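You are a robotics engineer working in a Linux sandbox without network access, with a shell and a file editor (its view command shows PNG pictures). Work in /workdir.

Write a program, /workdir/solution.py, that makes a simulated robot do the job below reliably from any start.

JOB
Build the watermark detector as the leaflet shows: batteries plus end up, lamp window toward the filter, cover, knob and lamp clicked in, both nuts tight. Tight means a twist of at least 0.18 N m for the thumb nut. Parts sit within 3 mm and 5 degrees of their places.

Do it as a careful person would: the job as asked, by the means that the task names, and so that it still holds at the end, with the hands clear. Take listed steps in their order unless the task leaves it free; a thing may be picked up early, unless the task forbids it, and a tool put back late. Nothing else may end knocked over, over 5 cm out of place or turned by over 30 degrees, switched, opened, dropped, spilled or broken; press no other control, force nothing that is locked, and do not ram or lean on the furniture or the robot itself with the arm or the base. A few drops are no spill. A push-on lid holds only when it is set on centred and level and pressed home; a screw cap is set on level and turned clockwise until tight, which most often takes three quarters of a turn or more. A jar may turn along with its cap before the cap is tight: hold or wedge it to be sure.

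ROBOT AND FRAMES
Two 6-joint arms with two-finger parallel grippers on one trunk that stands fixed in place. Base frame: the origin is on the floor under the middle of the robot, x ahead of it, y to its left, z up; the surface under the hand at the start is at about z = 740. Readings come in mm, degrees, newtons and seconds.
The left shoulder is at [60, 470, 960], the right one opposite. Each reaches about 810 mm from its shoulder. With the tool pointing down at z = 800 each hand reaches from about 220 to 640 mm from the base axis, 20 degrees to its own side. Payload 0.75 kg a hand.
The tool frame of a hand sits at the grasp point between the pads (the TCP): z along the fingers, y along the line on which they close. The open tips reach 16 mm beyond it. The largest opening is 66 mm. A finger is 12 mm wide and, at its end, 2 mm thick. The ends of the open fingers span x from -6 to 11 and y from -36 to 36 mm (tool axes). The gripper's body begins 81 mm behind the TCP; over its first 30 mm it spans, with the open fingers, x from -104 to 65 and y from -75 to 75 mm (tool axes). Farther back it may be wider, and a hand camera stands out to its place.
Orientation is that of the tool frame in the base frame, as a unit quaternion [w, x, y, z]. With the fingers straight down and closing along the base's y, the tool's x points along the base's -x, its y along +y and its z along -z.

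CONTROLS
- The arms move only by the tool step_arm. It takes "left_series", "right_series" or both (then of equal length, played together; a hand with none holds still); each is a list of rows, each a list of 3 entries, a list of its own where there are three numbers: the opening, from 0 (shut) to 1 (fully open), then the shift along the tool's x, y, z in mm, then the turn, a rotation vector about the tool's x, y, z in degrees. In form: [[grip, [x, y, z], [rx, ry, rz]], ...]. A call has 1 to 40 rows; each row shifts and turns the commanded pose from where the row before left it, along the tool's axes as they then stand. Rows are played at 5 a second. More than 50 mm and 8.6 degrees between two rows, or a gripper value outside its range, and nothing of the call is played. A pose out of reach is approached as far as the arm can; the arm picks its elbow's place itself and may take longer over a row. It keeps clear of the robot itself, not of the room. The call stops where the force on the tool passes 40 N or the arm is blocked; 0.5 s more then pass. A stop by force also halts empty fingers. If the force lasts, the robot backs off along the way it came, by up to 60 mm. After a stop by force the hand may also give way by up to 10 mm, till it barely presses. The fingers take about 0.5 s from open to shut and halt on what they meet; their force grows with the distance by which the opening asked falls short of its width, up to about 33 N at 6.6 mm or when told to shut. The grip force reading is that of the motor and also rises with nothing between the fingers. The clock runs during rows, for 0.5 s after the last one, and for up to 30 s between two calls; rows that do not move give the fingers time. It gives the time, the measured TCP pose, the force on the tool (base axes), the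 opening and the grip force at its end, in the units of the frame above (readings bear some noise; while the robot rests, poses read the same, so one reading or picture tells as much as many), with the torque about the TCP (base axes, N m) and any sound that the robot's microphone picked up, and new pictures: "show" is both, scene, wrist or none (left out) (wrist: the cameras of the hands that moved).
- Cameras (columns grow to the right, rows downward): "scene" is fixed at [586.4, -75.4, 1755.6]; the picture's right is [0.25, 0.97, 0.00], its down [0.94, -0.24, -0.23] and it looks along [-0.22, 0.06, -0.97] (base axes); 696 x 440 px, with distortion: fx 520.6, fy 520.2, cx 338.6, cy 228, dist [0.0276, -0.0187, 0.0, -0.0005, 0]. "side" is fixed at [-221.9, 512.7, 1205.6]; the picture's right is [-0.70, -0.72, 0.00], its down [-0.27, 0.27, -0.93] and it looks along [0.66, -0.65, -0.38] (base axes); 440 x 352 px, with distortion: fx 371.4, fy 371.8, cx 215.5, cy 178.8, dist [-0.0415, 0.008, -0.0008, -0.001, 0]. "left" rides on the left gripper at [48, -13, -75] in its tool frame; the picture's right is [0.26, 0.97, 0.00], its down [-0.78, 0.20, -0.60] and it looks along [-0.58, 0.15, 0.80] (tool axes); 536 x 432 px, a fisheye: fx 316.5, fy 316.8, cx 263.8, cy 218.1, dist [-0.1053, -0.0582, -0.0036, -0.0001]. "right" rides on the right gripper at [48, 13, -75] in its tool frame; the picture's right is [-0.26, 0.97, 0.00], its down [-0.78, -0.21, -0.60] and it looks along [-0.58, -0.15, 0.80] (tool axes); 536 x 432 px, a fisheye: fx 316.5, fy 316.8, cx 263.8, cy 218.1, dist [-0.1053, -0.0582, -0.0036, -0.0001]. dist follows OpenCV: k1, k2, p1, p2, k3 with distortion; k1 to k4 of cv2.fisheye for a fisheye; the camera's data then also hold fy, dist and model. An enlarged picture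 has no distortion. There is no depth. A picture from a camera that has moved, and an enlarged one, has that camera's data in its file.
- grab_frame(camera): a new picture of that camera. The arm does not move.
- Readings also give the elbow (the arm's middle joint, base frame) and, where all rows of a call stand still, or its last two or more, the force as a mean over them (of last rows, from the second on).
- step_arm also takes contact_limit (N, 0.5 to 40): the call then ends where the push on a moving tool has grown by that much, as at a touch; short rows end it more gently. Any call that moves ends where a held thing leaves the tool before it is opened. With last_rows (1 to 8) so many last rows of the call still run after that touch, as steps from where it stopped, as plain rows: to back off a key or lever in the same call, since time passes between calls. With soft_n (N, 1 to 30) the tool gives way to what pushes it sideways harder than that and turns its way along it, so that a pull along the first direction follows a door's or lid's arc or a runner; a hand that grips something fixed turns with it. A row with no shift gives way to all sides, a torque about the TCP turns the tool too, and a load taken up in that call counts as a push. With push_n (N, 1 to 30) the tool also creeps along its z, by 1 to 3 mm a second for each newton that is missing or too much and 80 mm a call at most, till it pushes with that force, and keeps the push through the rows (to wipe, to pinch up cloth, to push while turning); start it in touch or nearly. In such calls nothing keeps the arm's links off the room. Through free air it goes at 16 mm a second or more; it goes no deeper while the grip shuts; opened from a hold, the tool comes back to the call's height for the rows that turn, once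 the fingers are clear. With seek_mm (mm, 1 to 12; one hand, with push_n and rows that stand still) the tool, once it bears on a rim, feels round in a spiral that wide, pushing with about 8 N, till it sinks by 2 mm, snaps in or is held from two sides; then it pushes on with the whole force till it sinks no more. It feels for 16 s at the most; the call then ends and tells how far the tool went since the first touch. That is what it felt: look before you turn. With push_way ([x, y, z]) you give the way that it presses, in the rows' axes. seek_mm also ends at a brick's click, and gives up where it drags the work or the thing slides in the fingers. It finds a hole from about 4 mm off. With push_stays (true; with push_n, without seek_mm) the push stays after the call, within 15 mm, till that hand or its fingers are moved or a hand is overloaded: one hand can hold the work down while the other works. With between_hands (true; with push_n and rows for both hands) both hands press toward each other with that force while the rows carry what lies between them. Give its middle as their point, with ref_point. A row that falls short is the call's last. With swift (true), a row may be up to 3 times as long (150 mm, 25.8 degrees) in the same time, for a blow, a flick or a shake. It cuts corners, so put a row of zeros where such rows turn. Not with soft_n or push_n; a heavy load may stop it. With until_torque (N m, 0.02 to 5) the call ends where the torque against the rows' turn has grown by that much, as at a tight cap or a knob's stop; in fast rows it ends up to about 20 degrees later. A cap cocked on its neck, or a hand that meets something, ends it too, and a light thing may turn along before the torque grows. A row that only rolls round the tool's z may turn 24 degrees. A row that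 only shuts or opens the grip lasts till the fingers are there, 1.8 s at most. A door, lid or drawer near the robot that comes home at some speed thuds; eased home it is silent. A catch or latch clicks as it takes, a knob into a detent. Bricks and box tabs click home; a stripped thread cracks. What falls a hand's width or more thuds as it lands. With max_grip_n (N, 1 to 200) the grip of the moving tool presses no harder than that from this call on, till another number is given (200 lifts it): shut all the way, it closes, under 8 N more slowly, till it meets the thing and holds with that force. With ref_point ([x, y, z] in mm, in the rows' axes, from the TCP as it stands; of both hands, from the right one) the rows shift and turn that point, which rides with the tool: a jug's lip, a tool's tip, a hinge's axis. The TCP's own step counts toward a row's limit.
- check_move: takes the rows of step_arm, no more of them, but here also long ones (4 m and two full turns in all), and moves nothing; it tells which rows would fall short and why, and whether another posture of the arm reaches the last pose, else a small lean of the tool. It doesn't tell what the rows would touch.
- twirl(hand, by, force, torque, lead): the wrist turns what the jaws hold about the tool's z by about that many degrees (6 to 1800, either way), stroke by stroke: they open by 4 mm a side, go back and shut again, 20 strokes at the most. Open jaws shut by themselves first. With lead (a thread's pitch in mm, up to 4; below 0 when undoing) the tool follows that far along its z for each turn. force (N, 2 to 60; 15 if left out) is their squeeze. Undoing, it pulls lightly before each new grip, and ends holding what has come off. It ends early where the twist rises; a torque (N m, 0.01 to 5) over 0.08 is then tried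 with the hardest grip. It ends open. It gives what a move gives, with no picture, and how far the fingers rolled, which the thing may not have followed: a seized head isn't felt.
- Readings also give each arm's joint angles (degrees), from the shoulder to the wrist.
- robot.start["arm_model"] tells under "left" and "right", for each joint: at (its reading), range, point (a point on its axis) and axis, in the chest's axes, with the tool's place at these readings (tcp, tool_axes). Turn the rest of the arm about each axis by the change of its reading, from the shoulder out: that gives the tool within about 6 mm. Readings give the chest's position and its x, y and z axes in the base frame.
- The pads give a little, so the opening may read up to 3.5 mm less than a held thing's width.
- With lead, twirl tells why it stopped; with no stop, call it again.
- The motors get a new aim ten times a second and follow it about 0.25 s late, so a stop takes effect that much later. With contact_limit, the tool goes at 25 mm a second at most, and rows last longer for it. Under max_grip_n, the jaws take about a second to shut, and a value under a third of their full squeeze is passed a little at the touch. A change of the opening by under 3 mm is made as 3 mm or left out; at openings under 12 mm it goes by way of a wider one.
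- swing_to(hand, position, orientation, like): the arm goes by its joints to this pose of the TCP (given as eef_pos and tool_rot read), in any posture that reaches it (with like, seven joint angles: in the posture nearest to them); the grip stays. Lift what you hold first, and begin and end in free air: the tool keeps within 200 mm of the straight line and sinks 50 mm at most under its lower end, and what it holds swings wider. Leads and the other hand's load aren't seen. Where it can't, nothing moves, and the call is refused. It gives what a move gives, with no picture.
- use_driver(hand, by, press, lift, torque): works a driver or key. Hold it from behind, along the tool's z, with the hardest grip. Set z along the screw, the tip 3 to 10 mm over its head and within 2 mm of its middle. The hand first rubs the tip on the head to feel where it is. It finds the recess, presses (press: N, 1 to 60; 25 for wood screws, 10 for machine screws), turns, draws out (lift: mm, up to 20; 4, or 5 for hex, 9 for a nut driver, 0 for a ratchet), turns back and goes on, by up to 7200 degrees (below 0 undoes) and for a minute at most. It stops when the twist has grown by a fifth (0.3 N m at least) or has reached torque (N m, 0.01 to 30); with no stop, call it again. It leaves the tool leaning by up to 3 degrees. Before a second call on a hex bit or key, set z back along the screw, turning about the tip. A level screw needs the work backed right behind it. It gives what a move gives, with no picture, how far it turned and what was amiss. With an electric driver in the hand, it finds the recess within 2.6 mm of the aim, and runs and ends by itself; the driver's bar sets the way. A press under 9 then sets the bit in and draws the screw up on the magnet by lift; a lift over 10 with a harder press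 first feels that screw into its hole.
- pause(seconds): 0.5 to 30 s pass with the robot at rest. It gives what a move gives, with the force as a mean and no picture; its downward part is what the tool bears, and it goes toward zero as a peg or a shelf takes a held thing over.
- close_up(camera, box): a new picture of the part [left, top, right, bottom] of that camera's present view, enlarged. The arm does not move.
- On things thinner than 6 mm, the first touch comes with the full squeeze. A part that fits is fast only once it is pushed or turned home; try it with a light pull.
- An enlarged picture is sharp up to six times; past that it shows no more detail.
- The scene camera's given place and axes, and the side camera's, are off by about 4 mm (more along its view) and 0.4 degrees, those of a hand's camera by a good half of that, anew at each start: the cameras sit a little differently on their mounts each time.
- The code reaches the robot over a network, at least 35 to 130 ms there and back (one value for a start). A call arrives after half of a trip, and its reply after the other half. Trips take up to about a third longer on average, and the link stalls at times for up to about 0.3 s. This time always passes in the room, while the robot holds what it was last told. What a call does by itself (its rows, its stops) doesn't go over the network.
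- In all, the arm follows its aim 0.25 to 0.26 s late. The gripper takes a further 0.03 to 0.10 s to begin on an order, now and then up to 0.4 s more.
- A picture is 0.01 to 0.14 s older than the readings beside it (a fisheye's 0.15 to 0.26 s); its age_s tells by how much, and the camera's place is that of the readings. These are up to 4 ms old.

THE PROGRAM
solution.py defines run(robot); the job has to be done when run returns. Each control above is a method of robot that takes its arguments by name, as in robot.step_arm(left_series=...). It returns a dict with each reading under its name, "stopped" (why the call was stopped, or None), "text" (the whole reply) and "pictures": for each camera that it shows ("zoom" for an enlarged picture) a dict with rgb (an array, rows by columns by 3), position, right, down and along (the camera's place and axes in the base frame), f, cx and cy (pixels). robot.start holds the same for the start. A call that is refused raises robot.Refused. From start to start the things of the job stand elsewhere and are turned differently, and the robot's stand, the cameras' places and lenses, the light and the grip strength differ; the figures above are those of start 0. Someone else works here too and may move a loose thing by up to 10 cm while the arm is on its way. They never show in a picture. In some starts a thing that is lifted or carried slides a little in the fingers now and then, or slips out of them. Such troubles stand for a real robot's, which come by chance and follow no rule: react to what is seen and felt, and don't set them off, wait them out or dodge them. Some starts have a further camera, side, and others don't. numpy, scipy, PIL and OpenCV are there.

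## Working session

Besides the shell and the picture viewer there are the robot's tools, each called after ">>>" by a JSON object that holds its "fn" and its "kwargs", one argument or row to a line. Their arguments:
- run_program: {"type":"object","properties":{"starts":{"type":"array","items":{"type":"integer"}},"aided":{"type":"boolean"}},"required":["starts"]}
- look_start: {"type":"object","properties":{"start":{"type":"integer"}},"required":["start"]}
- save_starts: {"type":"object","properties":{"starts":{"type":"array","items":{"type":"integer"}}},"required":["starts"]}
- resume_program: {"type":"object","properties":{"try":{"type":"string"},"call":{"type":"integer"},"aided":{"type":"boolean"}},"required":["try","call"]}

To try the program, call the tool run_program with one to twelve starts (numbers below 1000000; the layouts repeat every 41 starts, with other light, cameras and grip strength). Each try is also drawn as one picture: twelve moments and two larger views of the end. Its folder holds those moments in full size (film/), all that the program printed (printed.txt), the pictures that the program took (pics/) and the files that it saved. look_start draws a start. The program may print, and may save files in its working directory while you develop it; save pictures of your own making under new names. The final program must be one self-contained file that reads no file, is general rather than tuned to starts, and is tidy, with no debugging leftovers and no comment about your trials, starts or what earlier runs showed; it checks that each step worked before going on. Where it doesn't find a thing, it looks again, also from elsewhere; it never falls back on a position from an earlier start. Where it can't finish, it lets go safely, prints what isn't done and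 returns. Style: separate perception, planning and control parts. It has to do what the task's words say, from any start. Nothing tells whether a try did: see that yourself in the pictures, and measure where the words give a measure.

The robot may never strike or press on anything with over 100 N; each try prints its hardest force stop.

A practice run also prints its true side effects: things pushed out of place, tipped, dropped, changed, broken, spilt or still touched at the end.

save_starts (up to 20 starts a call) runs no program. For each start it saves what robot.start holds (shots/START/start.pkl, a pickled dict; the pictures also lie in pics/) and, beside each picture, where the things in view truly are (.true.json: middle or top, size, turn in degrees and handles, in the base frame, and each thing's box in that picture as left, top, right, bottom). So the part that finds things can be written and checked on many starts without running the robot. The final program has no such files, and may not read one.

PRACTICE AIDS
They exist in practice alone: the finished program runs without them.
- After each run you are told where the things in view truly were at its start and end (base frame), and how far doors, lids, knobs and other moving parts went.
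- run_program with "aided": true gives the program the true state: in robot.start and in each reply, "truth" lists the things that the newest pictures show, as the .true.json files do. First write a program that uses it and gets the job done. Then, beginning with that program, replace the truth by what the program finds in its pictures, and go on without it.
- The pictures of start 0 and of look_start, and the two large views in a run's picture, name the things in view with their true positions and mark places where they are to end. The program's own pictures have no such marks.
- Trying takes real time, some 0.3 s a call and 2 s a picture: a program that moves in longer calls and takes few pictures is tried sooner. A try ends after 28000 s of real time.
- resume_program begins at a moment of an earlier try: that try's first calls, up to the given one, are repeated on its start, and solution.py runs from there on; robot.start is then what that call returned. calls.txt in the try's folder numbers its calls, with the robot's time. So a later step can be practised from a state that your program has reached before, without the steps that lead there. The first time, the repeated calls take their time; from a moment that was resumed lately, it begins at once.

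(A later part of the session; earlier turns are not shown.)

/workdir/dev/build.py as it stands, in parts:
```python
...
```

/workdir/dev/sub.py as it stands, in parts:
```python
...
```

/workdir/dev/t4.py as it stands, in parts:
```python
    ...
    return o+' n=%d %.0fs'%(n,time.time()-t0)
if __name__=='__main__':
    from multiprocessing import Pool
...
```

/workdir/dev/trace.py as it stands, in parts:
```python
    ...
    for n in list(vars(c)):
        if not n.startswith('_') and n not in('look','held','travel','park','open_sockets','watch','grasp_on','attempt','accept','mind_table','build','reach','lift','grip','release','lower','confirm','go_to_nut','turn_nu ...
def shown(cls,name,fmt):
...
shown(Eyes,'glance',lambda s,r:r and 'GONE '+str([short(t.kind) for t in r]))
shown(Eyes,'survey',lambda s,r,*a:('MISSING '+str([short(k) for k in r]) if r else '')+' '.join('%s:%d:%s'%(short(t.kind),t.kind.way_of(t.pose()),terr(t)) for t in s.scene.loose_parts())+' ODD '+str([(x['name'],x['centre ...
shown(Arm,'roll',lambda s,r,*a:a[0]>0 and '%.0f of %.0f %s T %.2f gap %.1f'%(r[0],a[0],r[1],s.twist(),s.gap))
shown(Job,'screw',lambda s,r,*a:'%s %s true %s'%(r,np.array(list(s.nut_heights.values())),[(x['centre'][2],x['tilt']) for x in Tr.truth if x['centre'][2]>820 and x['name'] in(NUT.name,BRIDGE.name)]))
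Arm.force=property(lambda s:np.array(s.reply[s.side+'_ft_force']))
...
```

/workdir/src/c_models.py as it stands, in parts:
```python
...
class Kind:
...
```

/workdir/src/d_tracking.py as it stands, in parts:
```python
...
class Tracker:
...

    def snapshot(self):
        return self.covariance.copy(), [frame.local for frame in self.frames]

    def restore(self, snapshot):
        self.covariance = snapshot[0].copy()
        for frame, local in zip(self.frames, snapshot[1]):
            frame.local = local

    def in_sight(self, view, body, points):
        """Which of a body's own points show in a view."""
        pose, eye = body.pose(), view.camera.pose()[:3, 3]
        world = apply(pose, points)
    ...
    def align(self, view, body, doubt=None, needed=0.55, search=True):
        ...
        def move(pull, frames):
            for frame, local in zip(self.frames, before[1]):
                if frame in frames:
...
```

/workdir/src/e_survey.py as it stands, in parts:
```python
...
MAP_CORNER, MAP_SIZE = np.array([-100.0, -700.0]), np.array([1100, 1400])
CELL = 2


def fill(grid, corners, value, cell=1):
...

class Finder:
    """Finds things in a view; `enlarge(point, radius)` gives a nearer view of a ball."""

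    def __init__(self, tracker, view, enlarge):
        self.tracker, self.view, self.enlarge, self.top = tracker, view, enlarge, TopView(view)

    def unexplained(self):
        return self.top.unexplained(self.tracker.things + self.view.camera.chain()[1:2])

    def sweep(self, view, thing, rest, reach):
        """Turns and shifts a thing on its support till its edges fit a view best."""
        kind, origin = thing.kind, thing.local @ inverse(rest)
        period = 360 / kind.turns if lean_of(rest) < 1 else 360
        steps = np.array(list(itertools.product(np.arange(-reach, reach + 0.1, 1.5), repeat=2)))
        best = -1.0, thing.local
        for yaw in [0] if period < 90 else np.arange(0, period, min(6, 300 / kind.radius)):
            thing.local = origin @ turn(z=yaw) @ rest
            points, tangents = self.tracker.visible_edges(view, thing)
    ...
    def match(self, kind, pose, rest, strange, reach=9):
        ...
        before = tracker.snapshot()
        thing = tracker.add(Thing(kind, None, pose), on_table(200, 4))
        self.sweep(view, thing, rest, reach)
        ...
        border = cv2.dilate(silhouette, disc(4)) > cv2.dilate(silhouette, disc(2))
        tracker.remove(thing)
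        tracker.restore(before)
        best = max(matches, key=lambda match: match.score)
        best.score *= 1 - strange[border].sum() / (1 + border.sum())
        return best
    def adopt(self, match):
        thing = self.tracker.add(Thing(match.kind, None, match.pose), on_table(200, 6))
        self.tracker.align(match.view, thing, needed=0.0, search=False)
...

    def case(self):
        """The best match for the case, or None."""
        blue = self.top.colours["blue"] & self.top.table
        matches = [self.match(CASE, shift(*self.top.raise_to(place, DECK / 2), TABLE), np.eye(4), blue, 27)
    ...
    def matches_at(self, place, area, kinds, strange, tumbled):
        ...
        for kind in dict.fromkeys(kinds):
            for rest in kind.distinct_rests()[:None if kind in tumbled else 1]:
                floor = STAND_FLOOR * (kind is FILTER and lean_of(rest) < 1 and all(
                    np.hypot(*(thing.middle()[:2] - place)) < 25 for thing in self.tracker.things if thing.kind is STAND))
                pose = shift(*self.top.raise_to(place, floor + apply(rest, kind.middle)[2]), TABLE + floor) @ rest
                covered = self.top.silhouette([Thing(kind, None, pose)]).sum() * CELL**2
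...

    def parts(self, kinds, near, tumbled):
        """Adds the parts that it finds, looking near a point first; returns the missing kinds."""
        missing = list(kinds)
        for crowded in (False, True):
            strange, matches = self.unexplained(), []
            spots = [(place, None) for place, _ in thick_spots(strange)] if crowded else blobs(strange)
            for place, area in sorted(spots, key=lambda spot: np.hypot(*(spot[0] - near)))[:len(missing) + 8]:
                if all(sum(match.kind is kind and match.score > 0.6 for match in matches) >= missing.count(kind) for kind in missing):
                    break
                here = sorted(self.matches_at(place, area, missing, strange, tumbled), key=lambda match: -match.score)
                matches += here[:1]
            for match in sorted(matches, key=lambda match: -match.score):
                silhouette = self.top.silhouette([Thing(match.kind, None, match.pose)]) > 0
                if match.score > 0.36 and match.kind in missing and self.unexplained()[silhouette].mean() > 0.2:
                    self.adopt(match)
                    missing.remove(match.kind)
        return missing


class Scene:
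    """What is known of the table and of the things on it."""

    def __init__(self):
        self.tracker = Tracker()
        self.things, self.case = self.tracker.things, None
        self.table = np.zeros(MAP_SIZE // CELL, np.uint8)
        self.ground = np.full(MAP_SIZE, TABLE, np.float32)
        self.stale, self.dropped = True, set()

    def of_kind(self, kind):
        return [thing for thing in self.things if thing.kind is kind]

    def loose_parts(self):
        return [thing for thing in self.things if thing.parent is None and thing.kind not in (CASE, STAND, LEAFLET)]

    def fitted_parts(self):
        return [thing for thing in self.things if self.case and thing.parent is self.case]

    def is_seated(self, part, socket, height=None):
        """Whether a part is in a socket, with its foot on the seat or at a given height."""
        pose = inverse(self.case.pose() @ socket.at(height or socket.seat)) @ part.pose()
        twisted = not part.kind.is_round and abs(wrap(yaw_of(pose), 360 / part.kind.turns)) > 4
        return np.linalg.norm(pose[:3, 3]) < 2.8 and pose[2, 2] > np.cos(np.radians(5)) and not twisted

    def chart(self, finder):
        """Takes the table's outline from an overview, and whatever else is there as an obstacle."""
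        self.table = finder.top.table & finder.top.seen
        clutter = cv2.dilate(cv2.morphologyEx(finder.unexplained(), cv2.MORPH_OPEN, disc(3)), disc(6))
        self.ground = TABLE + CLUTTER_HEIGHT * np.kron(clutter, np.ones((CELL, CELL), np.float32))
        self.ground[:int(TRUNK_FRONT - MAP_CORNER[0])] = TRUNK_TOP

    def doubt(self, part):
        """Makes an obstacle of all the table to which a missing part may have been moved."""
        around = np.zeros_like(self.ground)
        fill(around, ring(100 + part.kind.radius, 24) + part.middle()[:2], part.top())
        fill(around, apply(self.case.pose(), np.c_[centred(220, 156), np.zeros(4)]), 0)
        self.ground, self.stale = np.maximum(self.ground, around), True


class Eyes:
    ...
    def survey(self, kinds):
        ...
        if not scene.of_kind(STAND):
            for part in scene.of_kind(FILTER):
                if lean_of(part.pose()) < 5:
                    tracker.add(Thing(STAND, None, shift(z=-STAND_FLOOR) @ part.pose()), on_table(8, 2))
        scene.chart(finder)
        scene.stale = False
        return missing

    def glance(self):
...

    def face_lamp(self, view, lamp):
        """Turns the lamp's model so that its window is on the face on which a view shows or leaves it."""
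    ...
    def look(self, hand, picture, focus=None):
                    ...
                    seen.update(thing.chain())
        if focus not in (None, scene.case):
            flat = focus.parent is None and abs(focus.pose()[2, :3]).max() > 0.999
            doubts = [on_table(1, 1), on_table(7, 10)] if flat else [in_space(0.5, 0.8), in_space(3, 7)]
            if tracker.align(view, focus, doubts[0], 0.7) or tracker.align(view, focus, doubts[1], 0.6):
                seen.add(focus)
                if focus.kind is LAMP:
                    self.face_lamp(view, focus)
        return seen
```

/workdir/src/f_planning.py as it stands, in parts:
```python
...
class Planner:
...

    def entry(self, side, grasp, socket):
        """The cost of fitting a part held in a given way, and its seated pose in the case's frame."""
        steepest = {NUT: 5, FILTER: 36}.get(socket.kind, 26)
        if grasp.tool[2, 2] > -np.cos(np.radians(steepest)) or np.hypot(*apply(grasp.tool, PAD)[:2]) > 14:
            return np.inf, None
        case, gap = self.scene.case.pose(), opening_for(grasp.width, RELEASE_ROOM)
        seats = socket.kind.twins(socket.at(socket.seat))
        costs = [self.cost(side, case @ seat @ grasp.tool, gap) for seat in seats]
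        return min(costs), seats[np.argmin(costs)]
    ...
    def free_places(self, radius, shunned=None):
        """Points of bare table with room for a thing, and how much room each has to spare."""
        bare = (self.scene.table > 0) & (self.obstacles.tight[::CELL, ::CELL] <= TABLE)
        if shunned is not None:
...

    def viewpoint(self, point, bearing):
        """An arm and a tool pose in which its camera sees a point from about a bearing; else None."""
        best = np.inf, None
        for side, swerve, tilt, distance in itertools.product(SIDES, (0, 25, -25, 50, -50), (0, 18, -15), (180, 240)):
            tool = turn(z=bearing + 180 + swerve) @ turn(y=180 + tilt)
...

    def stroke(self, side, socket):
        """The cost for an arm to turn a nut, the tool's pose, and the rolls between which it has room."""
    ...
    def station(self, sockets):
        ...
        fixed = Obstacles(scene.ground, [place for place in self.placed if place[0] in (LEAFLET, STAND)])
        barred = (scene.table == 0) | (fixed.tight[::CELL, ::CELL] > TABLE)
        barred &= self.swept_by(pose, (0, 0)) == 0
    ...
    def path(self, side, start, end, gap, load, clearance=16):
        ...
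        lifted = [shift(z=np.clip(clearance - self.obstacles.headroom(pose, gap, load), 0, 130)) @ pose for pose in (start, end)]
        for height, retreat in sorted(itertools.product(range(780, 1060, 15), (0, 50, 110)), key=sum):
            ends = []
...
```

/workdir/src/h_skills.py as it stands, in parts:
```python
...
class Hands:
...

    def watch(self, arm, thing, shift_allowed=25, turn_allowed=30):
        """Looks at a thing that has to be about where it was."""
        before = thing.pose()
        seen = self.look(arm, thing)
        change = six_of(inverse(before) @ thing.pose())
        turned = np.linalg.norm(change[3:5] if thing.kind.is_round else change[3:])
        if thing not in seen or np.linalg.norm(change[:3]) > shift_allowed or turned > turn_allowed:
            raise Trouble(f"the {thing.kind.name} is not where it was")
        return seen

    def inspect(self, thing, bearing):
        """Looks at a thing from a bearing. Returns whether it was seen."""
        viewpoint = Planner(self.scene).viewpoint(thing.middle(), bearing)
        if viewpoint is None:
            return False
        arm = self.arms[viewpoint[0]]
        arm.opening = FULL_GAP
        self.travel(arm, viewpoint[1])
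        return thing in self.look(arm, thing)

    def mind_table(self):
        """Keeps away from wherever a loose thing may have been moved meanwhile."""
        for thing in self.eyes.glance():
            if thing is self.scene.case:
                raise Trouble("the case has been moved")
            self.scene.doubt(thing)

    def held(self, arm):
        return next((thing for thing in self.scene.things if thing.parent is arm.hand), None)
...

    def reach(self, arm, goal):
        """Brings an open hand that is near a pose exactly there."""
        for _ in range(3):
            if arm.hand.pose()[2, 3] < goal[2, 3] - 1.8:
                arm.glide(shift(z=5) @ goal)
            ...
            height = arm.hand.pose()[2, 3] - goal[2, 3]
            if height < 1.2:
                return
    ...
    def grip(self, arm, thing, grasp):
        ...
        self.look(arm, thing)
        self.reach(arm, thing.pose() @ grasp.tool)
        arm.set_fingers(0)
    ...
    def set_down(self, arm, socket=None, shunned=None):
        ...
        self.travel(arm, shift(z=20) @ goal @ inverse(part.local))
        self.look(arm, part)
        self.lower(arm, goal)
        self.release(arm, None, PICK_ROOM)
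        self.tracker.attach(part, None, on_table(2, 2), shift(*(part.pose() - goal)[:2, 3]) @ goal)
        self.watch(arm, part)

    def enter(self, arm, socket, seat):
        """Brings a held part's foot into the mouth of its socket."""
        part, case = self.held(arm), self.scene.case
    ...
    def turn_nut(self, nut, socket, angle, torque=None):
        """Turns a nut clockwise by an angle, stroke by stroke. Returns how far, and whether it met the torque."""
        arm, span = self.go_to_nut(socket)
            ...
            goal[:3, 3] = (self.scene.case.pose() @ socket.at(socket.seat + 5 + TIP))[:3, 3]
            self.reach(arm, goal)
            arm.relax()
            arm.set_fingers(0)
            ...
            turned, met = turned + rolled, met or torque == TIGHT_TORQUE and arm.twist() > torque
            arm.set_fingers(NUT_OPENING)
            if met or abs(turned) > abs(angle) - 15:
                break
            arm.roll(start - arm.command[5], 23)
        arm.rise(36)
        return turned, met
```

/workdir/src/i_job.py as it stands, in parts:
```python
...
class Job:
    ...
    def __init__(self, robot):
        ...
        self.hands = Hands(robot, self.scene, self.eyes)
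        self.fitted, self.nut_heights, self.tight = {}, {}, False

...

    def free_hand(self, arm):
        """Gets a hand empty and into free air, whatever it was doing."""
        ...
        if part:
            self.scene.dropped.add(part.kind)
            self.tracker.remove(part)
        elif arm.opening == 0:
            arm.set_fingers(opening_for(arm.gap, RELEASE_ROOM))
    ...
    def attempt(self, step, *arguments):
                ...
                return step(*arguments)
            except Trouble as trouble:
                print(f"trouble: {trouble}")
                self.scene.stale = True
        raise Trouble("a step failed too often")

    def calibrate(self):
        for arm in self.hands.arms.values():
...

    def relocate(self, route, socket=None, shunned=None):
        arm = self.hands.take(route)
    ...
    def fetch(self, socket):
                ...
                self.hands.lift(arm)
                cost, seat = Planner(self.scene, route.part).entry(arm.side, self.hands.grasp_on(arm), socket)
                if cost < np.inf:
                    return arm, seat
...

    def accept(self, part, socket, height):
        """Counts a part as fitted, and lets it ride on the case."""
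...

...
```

```bash
cd /workdir && python3 - <<'E'
import sys; sys.path.insert(0,'dev')
from sub import *
f='src/d_tracking.py'
between(f,"    def snapshot(self):","    def in_sight",'''    def snapshot(self):
        return self.covariance.copy(), {frame: frame.local for frame in self.frames}

    def restore(self, snapshot):
        """Goes back to a snapshot, and forgets the things that were added since."""
        self.covariance, self.frames = snapshot[0].copy(), list(snapshot[1])
        self.things[:] = [frame for frame in self.frames if isinstance(frame, Thing)]
        for frame, local in snapshot[1].items():
            frame.local = local

''')
sub(f,"for frame, local in zip(self.frames, before[1]):","for frame, local in before[1].items():")

f='src/e_survey.py'
between(f,"class Finder:","    def sweep",'''class Finder:
    """Finds things in a view; `enlarge(point, radius)` gives a nearer view of a ball."""

    def __init__(self, tracker, view, table, enlarge):
        self.tracker, self.view, self.enlarge, self.top = tracker, view, enlarge, TopView(view, table)

    def unexplained(self):
        return self.top.unexplained(self.tracker.things + self.view.camera.chain()[1:2])

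    def suppose(self, kind, pose):
        """Puts a new thing of a kind at a pose; the case, once known, is moved there with its parts."""
        known = [thing for thing in self.tracker.things if thing.kind is kind is CASE]
        thing = known[0] if known else self.tracker.add(Thing(kind, None, pose), 0)
        self.tracker.attach(thing, None, on_table(200, 4), pose)
        return thing

''')
sub(f,"thing = tracker.add(Thing(kind, None, pose), on_table(200, 4))","thing = self.suppose(kind, pose)")
sub(f,"        tracker.remove(thing)\n        tracker.restore(before)","        tracker.restore(before)")
sub(f,"thing = self.tracker.add(Thing(match.kind, None, match.pose), on_table(200, 6))","thing = self.suppose(match.kind, match.pose)")
sub(f,'''    def case(self):''','''    def still_there(self, thing):
        """Whether a known thing shows about where it was, or cannot be seen there anyway."""
        if len(self.tracker.visible_edges(self.view, thing)[0]) < 24:
            return True
        view = self.enlarge(thing.middle(), thing.kind.radius + 20)
        share = self.tracker.align(view, thing, on_table(3, 2), 0.5)
        return share * (0.4 + 0.6 * self.tracker.colour_score(view, thing)) > LEAST_SCORE

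    def case(self):''')
sub(f,"match.score > 0.36 and","match.score > LEAST_SCORE and")
sub(f,"CELL = 2\n","CELL = 2\nLEAST_SCORE = 0.36\n")
sub(f,"kind.distinct_rests()[:None if kind in tumbled else 1]","kind.distinct_rests()[:None if tumbled else 1]")
between(f,"    def parts(self, kinds","class Scene:",'''    def parts(self, kinds, near, tumbled):
        """Adds the parts of some kinds that it finds on the table, looking near a point first."""
        missing = list(kinds)
        for crowded in (False, True):
            strange, matches = self.unexplained(), []
            spots = [(place, None) for place, _ in thick_spots(strange)] if crowded else blobs(strange)
            for place, area in sorted(spots, key=lambda spot: np.hypot(*(spot[0] - near[:2])))[:len(missing) + 8]:
                sure = [match.kind for match in matches if match.score > 0.6]
                if all(sure.count(kind) >= missing.count(kind) for kind in missing):
                    break
                here = self.matches_at(place, area, missing, strange, tumbled)
                matches += sorted(here, key=lambda match: -match.score)[:1]
            for match in sorted(matches, key=lambda match: -match.score):
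                silhouette = self.top.silhouette([Thing(match.kind, None, match.pose)]) > 0
                if match.score > LEAST_SCORE and match.kind in missing and self.unexplained()[silhouette].mean() > 0.2:
                    self.adopt(match)
                    missing.remove(match.kind)


''')
between(f,"class Scene:","    def face_lamp",'''class Scene:
    """What is known of the table and of the things on it."""

    def __init__(self):
        self.tracker = Tracker()
        self.things, self.case = self.tracker.things, None
        self.table = self.watched = None
        self.ground = np.full(MAP_SIZE, TABLE, np.float32)
        self.stale, self.lost_at = True, None

    def of_kind(self, kind):
        return [thing for thing in self.things if thing.kind is kind]

    def loose_parts(self):
        return [thing for thing in self.things if thing.parent is None and thing.kind not in (CASE, STAND, LEAFLET)]

    def fitted_parts(self):
        return [thing for thing in self.things if self.case and thing.parent is self.case]

    def missing_kinds(self):
        kinds = [socket.kind for socket in SOCKETS]
        return [kind for k, kind in enumerate(kinds) if kinds[:k].count(kind) >= len(self.of_kind(kind))]

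    def lose(self, part):
        """Forgets a part that is no longer where it was."""
        self.stale, self.lost_at = True, part.middle()
        self.tracker.remove(part)

    def is_seated(self, part, socket):
        pose = inverse(self.case.pose() @ socket.at(socket.seat)) @ part.pose()
        twisted = not part.kind.is_round and abs(wrap(yaw_of(pose), 360 / part.kind.turns)) > 4
        near = np.hypot(*pose[:2, 3]) < 2.5 and abs(pose[2, 3]) < 3.5
        return near and pose[2, 2] > np.cos(np.radians(5)) and not twisted

    def chart(self, finder):
        """Takes the table's outline from an overview, and whatever else is there as an obstacle."""
        self.table, self.watched = finder.top.table, finder.top.table & finder.top.seen
        clutter = cv2.dilate(cv2.morphologyEx(finder.unexplained(), cv2.MORPH_OPEN, disc(3)), disc(6))
        self.ground = TABLE + CLUTTER_HEIGHT * np.kron(clutter, np.ones((CELL, CELL), np.float32))
        self.ground[:int(TRUNK_FRONT - MAP_CORNER[0])] = TRUNK_TOP

    def doubt(self, part):
        """Makes an obstacle of all the table to which a missing part may have been moved."""
        around = np.zeros_like(self.ground)
        fill(around, ring(100 + part.kind.radius, 24) + part.middle()[:2], part.top())
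        fill(around, apply(self.case.pose(), np.c_[centred(220, 156), np.zeros(4)]), 0)
        self.ground, self.stale = np.maximum(self.ground, around), True


class Eyes:
    """Keeps the scene up to date from the robot's cameras."""

    def __init__(self, robot, scene):
        self.robot, self.scene, self.tracker = robot, scene, scene.tracker
        picture = robot.start["pictures"]["scene"]
        pose = shift(*picture["position"])
        pose[:3, :3] = Rotation.from_matrix(np.c_[picture["right"], picture["down"], picture["along"]]).as_matrix()
        self.camera = self.tracker.add(Frame(None, pose), [8, 8, 0, 0, 0, 0.5])
        self.overview, self.enlargements = None, []

    def enlarge(self, point, radius):
        """An enlarged view of the scene camera that holds a ball, as far as the overview does."""
        size = np.array(self.overview.valid.shape[::-1])
        scale = self.overview.focal[0] / apply(inverse(self.camera.pose()), point)[2]
        middle = self.overview.project(point)[0]
        low, high = [(middle + sign * radius * scale).clip(2, size - 2) for sign in (-1, 1)]
        for box, view in self.enlargements:
            if (box[:2] <= low).all() and (high <= box[2:]).all():
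                return view
        half = size / 2 * np.clip(max(0.5, 2.2 * radius / size[1]) * scale, 1 / 6, 0.9)
        box = np.tile(middle.clip(half + 1, size - half - 1), 2) + np.r_[-half, half]
        view = View(self.robot.close_up(camera="scene", box=box.tolist())["pictures"]["zoom"], self.camera)
        self.enlargements.append((box, view))
        return view

    def take_overview(self):
        self.overview = View(self.robot.grab_frame(camera="scene")["pictures"]["scene"], self.camera)
        self.enlargements = []
        return self.overview

    def survey(self):
        """Looks over the table while the arms are parked. Returns whether the case was found."""
        scene, tracker = self.scene, self.tracker
        finder = Finder(tracker, self.take_overview(), scene.table, self.enlarge)
        leaflet, first = finder.top.leaflet_pose(), scene.case is None
        if leaflet is not None:
            for thing in scene.of_kind(LEAFLET):
                tracker.remove(thing)
            tracker.add(Thing(LEAFLET, None, leaflet), on_table(5, 1))
        if first or not finder.still_there(scene.case):
            match = finder.case()
            if match is None:
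                return False
            scene.case = finder.adopt(match)
        for part in scene.loose_parts():
            if not finder.still_there(part):
                scene.lose(part)
        self.find_parts(finder, upright_first=first)
        scene.chart(finder)
        scene.stale = False
        return True

    def find_parts(self, finder, upright_first=False):
        """Looks for the missing parts in a view, and puts the stand under a filter that is found in it."""
        scene, kinds = self.scene, self.scene.missing_kinds()
        near = scene.case.middle() if scene.lost_at is None else scene.lost_at
        for tumbled in (False, True)[not upright_first:]:
            finder.parts(scene.missing_kinds(), near, tumbled)
        for part in scene.of_kind(FILTER) * (FILTER in kinds):
            if lean_of(part.pose()) < 5 and abs(part.pose()[2, 3] - TABLE - STAND_FLOOR) < 2:
                for stand in scene.of_kind(STAND):
                    self.tracker.remove(stand)
                self.tracker.add(Thing(STAND, None, shift(z=-STAND_FLOOR) @ part.pose()), on_table(8, 2))

    def seek(self, hand, picture):
        """Looks for the missing parts in a hand's picture."""
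        self.look(hand, picture)
        view = View(picture, hand.camera)
        self.find_parts(Finder(self.tracker, view, self.scene.table, lambda point, radius: view))

    def glance(self):
        """The things in whose places the scene camera now sees bare wood."""
        top, gone = TopView(self.take_overview(), self.scene.table), []
        for thing in self.scene.loose_parts() + [self.scene.case]:
            covered = cv2.erode(top.silhouette([thing]), disc(2)) > 0
            if top.bare[covered].sum() > 4 + covered.sum() * (0.2 if thing.kind is CASE else 0.6):
                gone.append(thing)
        return gone

''')
between(f,"        if focus not in (None, scene.case):",None,'''        if focus not in (None, scene.case):
            if any(tracker.align(view, focus, doubt, needed) for doubt, needed in self.doubts_about(focus)):
                seen.add(focus)
                if focus.kind is LAMP and focus.parent is not scene.case:
                    self.face_lamp(view, focus)
        return seen

    def doubts_about(self, part):
        """Ever wider doubts within which a part is sought, each with the share of edges that must match."""
        if part.parent is self.scene.case:
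            return [([0.3, 0.3, 0.7 if part.kind is NUT else 0.1, 0.1, 0.1, 0.3], 0.6)]
        if part.parent:
            return [(in_space(0.2, 0.5), 0.7), (in_space(3, 7), 0.6)]
        if abs(part.pose()[2, :3]).max() > 0.999:
            return [(on_table(1, 1), 0.7), (on_table(7, 10), 0.6)]
        return [(in_space(1, 2), 0.7), (in_space(4, 10), 0.6)]
''')
sub('src/f_planning.py',"bare = (self.scene.table > 0)","bare = (self.scene.watched > 0)")
sub('src/f_planning.py',"barred = (scene.table == 0)","barred = (scene.watched == 0)")
sub('src/f_planning.py',"costs = [self.cost(side, case @ seat @ grasp.tool, gap) for seat in seats]","costs = [self.cost(side, shift(z=slack) @ case @ seat @ grasp.tool, gap) for seat in seats]")
sub('src/f_planning.py',"def entry(self, side, grasp, socket):","def entry(self, side, grasp, socket, slack=0):")
sub('src/f_planning.py',"steepest = {NUT: 5, FILTER: 36}.get(socket.kind, 26)","steepest = {NUT: 3, FILTER: 34}.get(socket.kind, 24) + slack")
sub('src/f_planning.py',"opening_for(grasp.width, RELEASE_ROOM)\n        seats","opening_for(grasp.width, RELEASE_ROOM - slack)\n        seats")
sub('src/f_planning.py',"itertools.product(range(780, 1060, 15), (0, 50, 110))","itertools.product(range(780 if len(load) else 840, 1060, 15), (0, 50, 110))")
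E
grep -n "STAND" src/*.py
```

```text
src/c_models.py:263:STAND = Kind("filter stand", (60, 32, 16), Shape().box(60, 32, 16))
src/c_models.py:266:STAND_FLOOR = 4.0
src/e_survey.py:204:                floor = STAND_FLOOR * (kind is FILTER and lean_of(rest) < 1 and all(
src/e_survey.py:205:                    np.hypot(*(thing.middle()[:2] - place)) < 25 for thing in self.tracker.things if thing.kind is STAND))
src/e_survey.py:244:        return [thing for thing in self.things if thing.parent is None and thing.kind not in (CASE, STAND, LEAFLET)]
src/e_survey.py:339:            if lean_of(part.pose()) < 5 and abs(part.pose()[2, 3] - TABLE - STAND_FLOOR) < 2:
src/e_survey.py:340:                for stand in scene.of_kind(STAND):
src/e_survey.py:342:                self.tracker.add(Thing(STAND, None, shift(z=-STAND_FLOOR) @ part.pose()), on_table(8, 2))
src/e_survey.py:384:        for thing in scene.fitted_parts()[::-1] + scene.loose_parts() + scene.of_kind(STAND):
src/f_planning.py:266:        fixed = Obstacles(scene.ground, [place for place in self.placed if place[0] in (LEAFLET, STAND)])
```

```bash
cd /workdir && python3 - <<'E'
import sys; sys.path.insert(0,'dev')
from sub import *
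f='src/e_survey.py'
between(f,"                floor = STAND_FLOOR * (kind is FILTER and lean_of(rest) < 1 and all(","                pose = shift(*self.top.raise_to(place, floor","                floor = STAND_FLOOR * (kind is FILTER and lean_of(rest) < 1)\n")
between(f,"        for part in scene.of_kind(FILTER) * (FILTER in kinds):","    def seek",'''        for part in scene.of_kind(FILTER):
            if FILTER in kinds and lean_of(part.pose()) < 5:
                self.tracker.loosen(part, [0, 0, 0 if upright_first else STAND_FLOOR, 0, 0, 0])
                if all(np.hypot(*(stand.middle() - part.middle())[:2]) > 20 for stand in scene.of_kind(STAND)):
                    self.tracker.add(Thing(STAND, None, shift(z=-STAND_FLOOR) @ part.pose()), on_table(8, 2))

''')
sub(f,"and puts the stand under a filter that is found in it.","and reckons with a stand under an upright filter.")

f='src/h_skills.py'
between(f,"    def watch(self","    def mind_table",'''    def watch(self, arm, thing, shift_allowed=25, turn_allowed=30):
        """Looks at a thing that has to be about where it was. Returns all things seen."""
        before = thing.pose()
        seen = self.look(arm, thing)
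        if thing not in seen and thing in self.scene.loose_parts():
            self.scene.lose(thing)
        change = six_of(inverse(before) @ thing.pose())
        turned = np.linalg.norm(change[3:5] if thing.kind.is_round else change[3:])
        if thing not in seen or np.linalg.norm(change[:3]) > shift_allowed or turned > turn_allowed:
            raise Trouble(f"the {thing.kind.name} is not where it was")
        return seen

    def peer(self, point, bearing, distances=(180, 240)):
        """Takes a hand's camera to see a point from about a bearing. Returns the arm, or None."""
        viewpoint = Planner(self.scene).viewpoint(point, bearing, distances)
        if viewpoint is None:
            return None
        arm = self.arms[viewpoint[0]]
        arm.opening = FULL_GAP
        self.travel(arm, viewpoint[1])
        return arm

    def inspect(self, thing, bearing):
        """Looks at a thing from a bearing. Returns whether it was seen."""
        arm = self.peer(thing.middle(), bearing)
        return arm is not None and thing in self.look(arm, thing)

''')
sub(f,'''            self.watch(arm, part)
            if self.scene.is_seated(part, socket) and (arm.clicks or last_try or not socket.clicks):
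                return
''','''            self.look(arm, part)
            if socket.clicks and arm.clicks or self.scene.is_seated(part, socket) and (last_try or not socket.clicks):
                return
''')
sub(f,'''    def reach(self, arm, goal):
        """Brings an open hand that is near a pose exactly there."""
        for _ in range(3):
            if arm.hand.pose()[2, 3] < goal[2, 3] - 1.8:''','''    def reach(self, arm, goal, slack=1.5):
        """Brings an open hand that is near a pose exactly there, but for some slack in its height."""
        for _ in range(3):
            if arm.hand.pose()[2, 3] < goal[2, 3] - slack - 0.5:''')
sub(f,"            if height < 1.2:","            if height < slack:")
sub(f,"self.reach(arm, thing.pose() @ grasp.tool)","self.reach(arm, thing.pose() @ grasp.tool, 1.5 if min(thing.kind.size) < 20 and thing.kind is not FILTER else 2.5)")
sub(f,"            self.reach(arm, goal)\n","            self.reach(arm, goal, 2.5)\n")
sub(f,"            arm.set_fingers(NUT_OPENING)\n","            nut.local = shift(z=-THREAD_PITCH * rolled / 360) @ nut.local\n            arm.set_fingers(NUT_OPENING)\n")
sub(f,"        arm.rise(36)\n        return turned, met","        arm.rise(36)\n        self.look(arm, nut)\n        return met")
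sub(f,"Returns how far, and whether it met the torque.","Returns whether it met the torque.")
sub('src/f_planning.py',"def viewpoint(self, point, bearing):","def viewpoint(self, point, bearing, distances):")
sub('src/f_planning.py',"(0, 18, -15), (180, 240)):","(0, 18, -15), distances):")

f='src/i_job.py'
between(f,"        self.fitted, self.nut_heights","    def free_hand",'''        self.fitted, self.calibrated, self.tight = {}, False, False

    def open_sockets(self):
        return [socket for socket in SOCKETS if socket not in self.fitted]

    def survey(self):
        """Looks over the table from above, and with the hands' cameras for what is missing then."""
        for arm in self.hands.arms.values():
            self.hands.park(arm)
        if not self.eyes.survey():
            raise Trouble("the case is not in sight")
        if not self.calibrated:
            for arm in self.hands.arms.values():
                self.hands.calibrate(arm)
            self.calibrated = True
        if self.scene.missing_kinds():
            self.search()

    def search(self):
        for point in Planner(self.scene).search_points():
            arm = self.hands.peer(point, 180, [250])
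            if arm:
                self.eyes.seek(arm.hand, arm.picture())
            if not self.scene.missing_kinds():
                return

''')
sub(f,'''            self.scene.dropped.add(part.kind)
            self.tracker.remove(part)
''','''            self.scene.lose(part)
''')
between(f,"    def calibrate(self):","    def relocate","")
sub(f,"            except Trouble as trouble:\n                print(f\"trouble: {trouble}\")\n                self.scene.stale","            except (Trouble, self.robot.Refused) as trouble:\n                print(f\"trouble: {trouble}\")\n                self.scene.stale")
sub(f,"                except Trouble as trouble:","                except (Trouble, self.robot.Refused) as trouble:")
sub(f,"self.hands.grasp_on(arm), socket)\n                if cost","self.hands.grasp_on(arm), socket, 3)\n                if cost")
between(f,"    def accept(self","    def finish",'''    def confirm(self, arm, part, socket, seat):
        """Checks that a part that has been let go sits on its seat, if need be from other sides."""
        self.tracker.attach(part, self.scene.case, [0.6, 0.6, 0.2, 0.3, 0.3, 1.0], self.scene.case.pose() @ seat)
        self.fitted[socket] = part
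        if part not in self.hands.look(arm, part) and not any(self.hands.inspect(part, bearing) for bearing in (180, 120, -120)):
            self.scene.lose(self.fitted.pop(socket))
            raise Trouble(f"the {part.kind.name} does not sit in its place")

    def fit(self, socket):
        if socket in self.fitted:
            return
        arm, seat = self.fetch(socket)
        part, arm.clicks = self.hands.held(arm), 0
        self.hands.enter(arm, socket, seat)
        if socket.kind is NUT:
            seat = shift(z=THREAD_START - socket.seat) @ seat
            self.hands.lower(arm, self.scene.case.pose() @ seat)
            arm.roll(np.clip(150 - arm.command[5], 10, 120), 12, SNUG_TORQUE)
        else:
            self.hands.push_home(arm, socket, seat)
        self.hands.release(arm, self.scene.case, RELEASE_ROOM)
        self.confirm(arm, part, socket, seat)

    def slack(self, socket):
        """How far a nut is above its seat."""
        return self.fitted[socket].local[2, 3] - socket.seat

    def screw(self, socket, depth, torque=None):
        """Screws a nut down by a depth, or till it meets a torque. Returns whether it did."""
        return self.hands.turn_nut(self.fitted[socket], socket, 360 * depth / THREAD_PITCH, torque)

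    def run_down(self, socket):
        """Screws a nut down to just above the bridge; pressed at one end alone, the bridge would tip."""
        for _ in range(3):
            if self.slack(socket) < 2.2 or self.screw(socket, self.slack(socket) - 1, SNUG_TORQUE):
                return
        raise Trouble("the nut does not run down")

    def tighten(self):
        """Draws the nuts snug and then tight, by turns, and checks that the bridge lies level."""
        low, high = sorted(STUDS, key=self.slack)
        for socket in (high, low):
            self.screw(socket, self.slack(socket) + 2, SNUG_TORQUE)
        low, high = sorted(STUDS, key=self.slack)
        if self.slack(high) - self.slack(low) > 2.8:
            self.screw(low, -1)
            raise Trouble("the bridge has tipped")
        if not all([self.screw(socket, 1.5, TIGHT_TORQUE) for socket in (high, low, high)][1:]):
            raise Trouble("a nut does not get tight")
        self.tight = True

    def build(self):
        self.hands.fold_up()
        self.attempt(self.make_room)
        self.attempt(self.gather)
        for socket in SOCKETS:
            self.attempt(self.fit, socket)
            if socket in STUDS:
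                self.attempt(self.run_down, socket)
        self.attempt(self.tighten)

''')
f='dev/trace.py'
between(f,"shown(Eyes,'survey'","shown(Arm,'roll'",'''def found(s,r,*a):
    r=s.scene.missing_kinds()
    return ('MISSING '+str([short(k) for k in r]) if r else '')+' '.join('%s:%d:%s'%(short(t.kind),t.kind.way_of(t.pose()),terr(t)) for t in s.scene.loose_parts())+' ODD '+str([(x['name'],x['centre'],x['tilt']) for x in Tr.truth if x['tilt']>8 or any(x['name']==k.name for k in r)])
shown(Eyes,'survey',found); shown(Eyes,'seek',found)
shown(Scene,'lose',lambda s,r,p:'%s %s'%(short(p.kind),s.lost_at))
''')
sub(f,"np.array(list(s.nut_heights.values()))","np.array([s.slack(k) for k in STUDS if k in s.fitted])")
sub(f,"'turn_nut','fetch')","'turn_nut','fetch','slack','peer')")
E
cat > dev/t7.py <<'E'
"""offline survey on recorded pictures: t7.py checkpoint..."""
exec(open('/workdir/dev/lib2.py').read())
import json,re
def pic(f):
    p=json.load(open(f[:-4]+'.json')); p['rgb']=cv2.imread(f)[...,::-1].copy(); return p
def recorded(d):
    return sorted(((int(os.path.basename(f).split('_')[0]),f) for f in glob.glob(d+'/pics/*.png')))
def replay_survey(path):
    job,_=load(path); d=os.path.dirname(os.path.dirname(path)); n=int(os.path.basename(path)[:4])
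    R=[(k,f) for k,f in recorded(d) if k>n]; i=[j for j,(k,f) in enumerate(R) if 'scene' in f][0]
    Z=list(itertools.takewhile(lambda x:'zoom' in x[1],R[i+1:])); eyes=job.eyes; Z=[View(pic(f),eyes.camera) for k,f in Z[:12]+Z[12:][-12:]]
    eyes.overview=View(pic(R[i][1]),eyes.camera); eyes.take_overview=lambda:eyes.overview
    def enlarge(pt,r):
        e=[np.abs((z.project(pt)[0]-[348,220])/[348,220]).max() for z in Z]
        return Z[np.argmin(e)] if Z and min(e)<.85 else eyes.overview
    eyes.enlarge=enlarge
    return job
_m=Finder.match
def m(s,kind,pose,rest,*a):
    r=_m(s,kind,pose,rest,*a); LOG.append((pose[:2,3].round(),kind.name,kind.way_of(pose),round(r.score,2))); return r
Finder.match=m; LOG=[]
if __name__=='__main__':
  for path in sys.argv[1:]:
    job=replay_survey(path); t=time.time(); LOG.clear(); print(path,[k.name for k in job.scene.missing_kinds()][:3]); print(job.eyes.survey(),[k.name for k in job.scene.missing_kinds()],'%.1fs'%(time.time()-t),len(LOG))
    print(' '.join('%s%s:%d:%.2f'%(l[0],l[1].split()[-1],l[2],l[3]) for l in LOG if l[3]>.25)); print(sorted({tuple((l[0]/30).round()*30) for l in LOG if l[3]<.25})) if len(LOG)>80 else 0
E
python3 dev/t7.py runs/016_start2/st/0002_survey.pkl 2>&1 | tail -8; ls runs/016_start2/pics | sort -n | awk -F_ '$1>700' | grep -v json | head -40 | tr '\n' ' '
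```

```text
numpy/_core/fromnumeric.py:3860: RuntimeWarning: Mean of empty slice.
  return _methods._mean(a, axis=axis, dtype=dtype,
numpy/_core/_methods.py:136: RuntimeWarning: invalid value encountered in divide
  ret = um.true_divide(
runs/016_start2/st/0002_survey.pkl ['battery', 'battery', 'dimmer knob']
False ['battery', 'battery', 'dimmer knob', 'battery cover', 'anvil plate', 'stamp carrier', 'acrylic block', 'orange filter', 'plug-in lamp', 'pressure bridge', 'thumb nut', 'thumb nut'] 3.8s 0

701_right.png 703_right.png 713_right.png 715_right.png 721_right.png 724_right.png 726_right.png 735_right.png 743_right.png 749_right.png 761_right.png 770_right.png 779_right.png 794_right.png 798_scene.png 799_zoom.png 800_zoom.png 801_zoom.png 802_zoom.png 803_zoom.png 804_zoom.png 805_zoom.png 806_zoom.png 807_zoom.png 808_zoom.png 809_zoom.png 810_zoom.png 811_zoom.png 812_zoom.png 813_zoom.png 814_zoom.png 815_zoom.png 816_zoom.png 817_zoom.png 818_zoom.png 819_zoom.png 820_zoom.png 821_zoom.png 822_zoom.png 823_zoom.png 
```

```bash
cd /workdir && sed -n '745,756p' runs/016_start2/calls.txt; python3 - <<'E'
import sys; sys.path.insert(0,'dev')
from sub import *
f='dev/t7.py'
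sub(f,"    R=[(k,f) for k,f in recorded(d) if k>n];","""    if not hasattr(job.scene,'lost_at'): job.scene.table=job.scene.lost_at=None
    npic=sum(l.split()[-1] in('grab_frame','close_up') for l in open(d+'/calls.txt').readlines()[:n])
    R=[x for x in recorded(d) if x[0]>0][npic:];""")
E
python3 dev/t7.py runs/016_start2/st/0002_survey.pkl runs/016_start2/st/0752_survey.pkl runs/016_start0/st/0093_survey.pkl runs/016_start4/st/0268_survey.pkl runs/016_start11/st/0306_survey.pkl runs/016_start11/st/0002_survey.pkl 2>&1 | sed 's/np.float64//g' | cut -c1-1500
```

```text
745 908.7 s step_arm
746 912.7 s step_arm
747 913.9 s step_arm
748 915.9 s step_arm
749 919.7 s step_arm
750 919.7 s grab_frame
751 921.0 s step_arm
752 923.8 s step_arm
753 928.3 s step_arm
754 928.4 s grab_frame
755 930.2 s close_up
756 930.6 s close_up
runs/016_start2/st/0002_survey.pkl ['battery', 'battery', 'dimmer knob']
True [] 46.9s 145
[ 507. -121.]case:0:0.82 [ 543. -121.]case:0:0.81 [438.  -3.]cover:0:0.81 [569.  21.]battery:0:0.40 [567.  22.]filter:0:0.38 [574.  17.]nut:0:0.93 [ 460. -247.]cover:0:0.34 [ 462. -254.]plate:0:0.85 [ 461. -250.]block:0:0.32 [ 667. -113.]battery:0:0.35 [ 673. -119.]nut:0:0.92 [368. -65.]battery:0:0.94 [368. -70.]nut:0:0.54 [ 629. -272.]bridge:0:0.87 [525. 100.]filter:0:0.98 [527.  99.]lamp:0:0.30 [369.  42.]battery:0:0.94 [369.  40.]knob:0:0.31 [368.  43.]lamp:0:0.32 [369.  39.]nut:0:0.52 [ 523. -335.]plate:0:0.33 [ 523. -335.]carrier:0:0.99 [ 522. -331.]block:0:0.30 [671.  58.]lamp:0:0.95 [ 316. -241.]plate:0:0.31 [ 317. -237.]block:0:0.99 [ 317. -232.]lamp:0:0.34 [437. 135.]battery:0:0.44 [439. 134.]knob:0:0.84
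[((330.0), (-240.0)), ((360.0), (-60.0)), ((360.0), (30.0)), ((450.0), (-240.0)), ((450.0), (-0.0)), ((450.0), (120.0)), ((510.0), (-330.0)), ((540.0), (90.0)), ((540.0), (600.0)), ((540.0), (630.0)), ((540.0), (660.0)), ((540.0), (690.0)), ((570.0), (30.0)), ((630.0), (-270.0)), ((660.0), (-120.0)), ((660.0), (60.0)), ((690.0), (60.0))]
runs/016_start2/st/0752_survey.pkl []
True [] 4.1s 3
[ 388. -422.]nut:0:0.99 [ 388. -422.]nut:1:0.79 [ 388. -411.]nut:2:0.89
runs/016_start0/st/0093_survey.pkl ['battery']
True [] 7.5s 6
[541. 135.]battery:0:0.40 [541. 135.]battery:1:0.43 [406. 445.]battery:2:0.35
runs/016_start4/st/0268_survey.pkl ['anvil plate']
True ['anvil plate'] 24.1s 33
[404. 368.]plate:0:0.31 [456. 674.]plate:0:0.26
runs/016_start11/st/0306_survey.pkl []
True [] 5.2s 0

runs/016_start11/st/0002_survey.pkl ['battery', 'battery', 'dimmer knob']
True [] 24.3s 75
[398.  40.]case:0:0.93 [400.  11.]case:0:0.95 [514.  73.]battery:0:0.85 [514.  73.]lamp:0:0.29 [524.  75.]nut:0:0.39 [467. 178.]nut:0:1.00 [527. -57.]cover:0:0.84 [535. -57.]plate:0:0.26 [279. 148.]plate:0:0.39 [279. 148.]carrier:0:0.30 [276. 146.]block:0:0.92 [542. 145.]knob:0:0.86 [ 278. -130.]cover:0:0.37 [ 281. -131.]plate:0:0.93 [ 282. -131.]carrier:0:0.27 [ 465. -173.]bridge:0:0.99 [ 324. -202.]plate:0:0.41 [ 324. -203.]carrier:0:0.76 [283. 256.]battery:0:0.84 [283. 255.]lamp:0:0.42 [288. 262.]nut:0:0.43 [505. 271.]filter:0:0.88 [509. 274.]lamp:0:0.27 [ 298. -289.]battery:0:0.43 [ 295. -286.]filter:0:0.29 [ 303. -293.]nut:0:0.96 [348. 463.]plate:0:0.33 [339. 447.]filter:0:0.29 [342. 452.]lamp:0:0.29 [348. 462.]nut:0:0.28 [425. 259.]lamp:0:0.93
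```

```bash
cd /workdir && python3 - <<'E'
import sys; sys.path.insert(0,'dev')
from sub import *
f='src/e_survey.py'
sub(f,'blue = self.top.colours["blue"] & self.top.table','blue = self.top.colours["blue"] & self.top.table & self.top.seen')
sub(f,"        best.score *= 1 - strange[border].sum() / (1 + border.sum())","        best.score *= (1 - strange[border].sum() / (1 + border.sum())) * (1 if rest[2, 2] > 0.9 else 0.93)")
sub(f,"LEAST_SCORE = 0.36","LEAST_SCORE = 0.45")
sub('src/f_planning.py',"    def stroke(self",'''    def search_points(self):
        """Points of the table to look at for a missing part, the likeliest first."""
        scene = self.scene
        near = scene.case.middle() if scene.lost_at is None else scene.lost_at
        grid = np.array(list(itertools.product((300, 430, 560), range(-420, 421, 140))), float)
        grid = grid[np.argsort(np.linalg.norm(grid - near[:2], axis=1))]
        places = np.r_[[near[:2]], grid[:None if scene.lost_at is None else 6]]
        return [np.r_[place, TABLE] for place in places[look_up(scene.table, places, CELL) > 0]]

    def stroke(self''')
f='dev/trace.py'
sub(f,"shown(Scene,'lose'","shown(Finder,'adopt',lambda s,r,m:(m.score<.75 or Tr.calls>60) and '%s %.2f'%(short(m.kind),m.score))\nshown(Scene,'lose'")
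E
cat > dev/t8.py <<'E'
"""offline hand-camera seek: remove each loose part in view and see whether it is re-found"""
exec(open('/workdir/dev/t7.py').read().split("if __name__")[0])
def eyes_for(sc):
    e=Eyes.__new__(Eyes); e.scene,e.tracker=sc,sc.tracker; return e
for path in sys.argv[1:]:
    sc,hand,focus,p,T=load(path); sc.lost_at=None; e=eyes_for(sc); e.look(hand,p); v=View(p,hand.camera)
    gone=[t for t in sc.loose_parts() if len(sc.tracker.visible_edges(v,t)[0])>30 and np.linalg.norm(t.middle()-hand.camera.pose()[:3,3])<380]
    for t in gone: sc.tracker.remove(t)
    sc.lost_at=apply(hand.camera.pose(),[0,0,250]); LOG.clear(); t0=time.time(); e.seek(hand,p)
    print(path,'%.0fs'%(time.time()-t0),'missing',[k.name for k in sc.missing_kinds()])
    for t in gone: print('   ',t.kind.name,v.project(t.middle())[0].round(),[(round(np.linalg.norm(u.middle()-t.middle())),u.kind.way_of(u.pose())) for u in sc.of_kind(t.kind)],sorted([l[1:] for l in LOG if np.hypot(*(l[0]-t.middle()[:2]))<30],key=lambda l:-l[2])[:3])
    f=Finder(sc.tracker,v,sc.table,None); cv2.imwrite('/workdir/view/seek%s.png'%path[-8:-4],np.dstack([f.top.bare*100,f.top.seen*60,f.unexplained()*255]).astype(np.uint8))
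E
ls runs/016_start4/st | head -12 | tr '\n' ' '; ls runs/016_start11/st | grep look| head -6 | tr '\n' ' '; python3 dev/t8.py $(ls runs/016_start4/st/look* | head -5 | sed -n '1p;2p;4p;5p') 2>&1 | sed 's/np.float64//g'
```

```text
0002_survey.pkl 0025_make_room.pkl 0066_fit.pkl 0105_fit.pkl 0165_fit.pkl 0198_fit.pkl 0230_fit.pkl 0266_free_hand.pkl 0268_survey.pkl 0272_survey.pkl 0275_survey.pkl 0278_survey.pkl look0025.pkl look0027.pkl look0029.pkl look0032.pkl look0034.pkl look0036.pkl runs/016_start4/st/look0014.pkl 56s missing []
    plug-in lamp [205.  44.] [(1, 0)] [('plug-in lamp', 0, (0.95)), ('plug-in lamp', 1, (0.89)), ('plug-in lamp', 3, (0.6))]
    thumb nut [446.  55.] [(227, 0), (4, 0)] [('thumb nut', 0, (0.68)), ('thumb nut', 1, (0.5)), ('dimmer knob', 2, (0.19))]
    orange filter [391. 117.] [(1, 0)] [('orange filter', 0, (0.51)), ('orange filter', 0, (0.45)), ('orange filter', 3, (0.4))]
    battery [212. 108.] [(301, 0), (1, 0)] [('battery', 0, (0.9)), ('battery', 1, (0.61)), ('thumb nut', 0, (0.33))]
    dimmer knob [313. 114.] [(1, 0)] [('dimmer knob', 0, (0.94)), ('dimmer knob', 2, (0.8)), ('dimmer knob', 1, (0.75))]
runs/016_start4/st/look0016.pkl 40s missing ['orange filter']
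    thumb nut [361.  10.] [(227, 0), (0, 0)] [('thumb nut', 0, (0.98)), ('thumb nut', 1, (0.7)), ('thumb nut', 2, (0.4))]
    plug-in lamp [286.  20.] [(0, 0)] [('plug-in lamp', 0, (1.0)), ('plug-in lamp', 1, (0.93)), ('plug-in lamp', 3, (0.72))]
    orange filter [339. 236.] [] [('orange filter', 0, (0.87)), ('orange filter', 3, (0.73))]
    battery [201.  76.] [(300, 0), (0, 0)] [('battery', 0, (0.82)), ('battery', 1, (0.57)), ('plug-in lamp', 3, (0.39))]
    dimmer knob [266. 174.] [(0, 0)] [('dimmer knob', 0, (0.86)), ('dimmer knob', 2, (0.69)), ('dimmer knob', 1, (0.66))]
    battery cover [149. 288.] [(1, 0)] [('battery cover', 0, (0.96)), ('battery cover', 1, (0.64)), ('battery cover', 3, (0.64))]
runs/016_start4/st/look0021.pkl 19s missing []
    plug-in lamp [454.  97.] [(8, 0)] [('plug-in lamp', 2, (0.41)), ('stamp carrier', 3, (0.17))]
    battery [404.  98.] [(300, 0), (0, 0)] [('battery', 0, (0.83)), ('battery', 1, (0.59)), ('stamp carrier', 3, (0.23))]
    stamp carrier [86. 95.] [(2, 0)] [('stamp carrier', 0, (0.89)), ('stamp carrier', 1, (0.83)), ('plug-in lamp', 2, (0.25))]
runs/016_start4/st/look0023.pkl 60s missing []
    acrylic block [403.   9.] [(236, 2)] [('plug-in lamp', 0, (0.65)), ('plug-in lamp', 3, (0.63)), ('plug-in lamp', 1, (0.61))]
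    plug-in lamp [409. 240.] [(226, 0)] [('acrylic block', 2, (0.63)), ('acrylic block', 0, (0.53)), ('acrylic block', 3, (0.49))]
    orange filter [260. 319.] [(0, 0)] [('orange filter', 0, (0.97))]
    battery [363. 207.] [(301, 0), (0, 0)] [('battery', 0, (0.87)), ('battery', 1, (0.56))]
    dimmer knob [281. 256.] [(0, 0)] [('dimmer knob', 0, (0.96)), ('dimmer knob', 1, (0.74)), ('dimmer knob', 2, (0.73))]
    battery cover [ 99. 199.] [(0, 0)] [('battery cover', 0, (0.89)), ('battery cover', 1, (0.61)), ('battery cover', 3, (0.58))]
```

```bash
cd /workdir && python3 dev/build.py dev/trace.py && python3 -m pyflakes solution.py 2>&1 | head
```

```text
2397 lines
python3.13: No module named pyflakes
```

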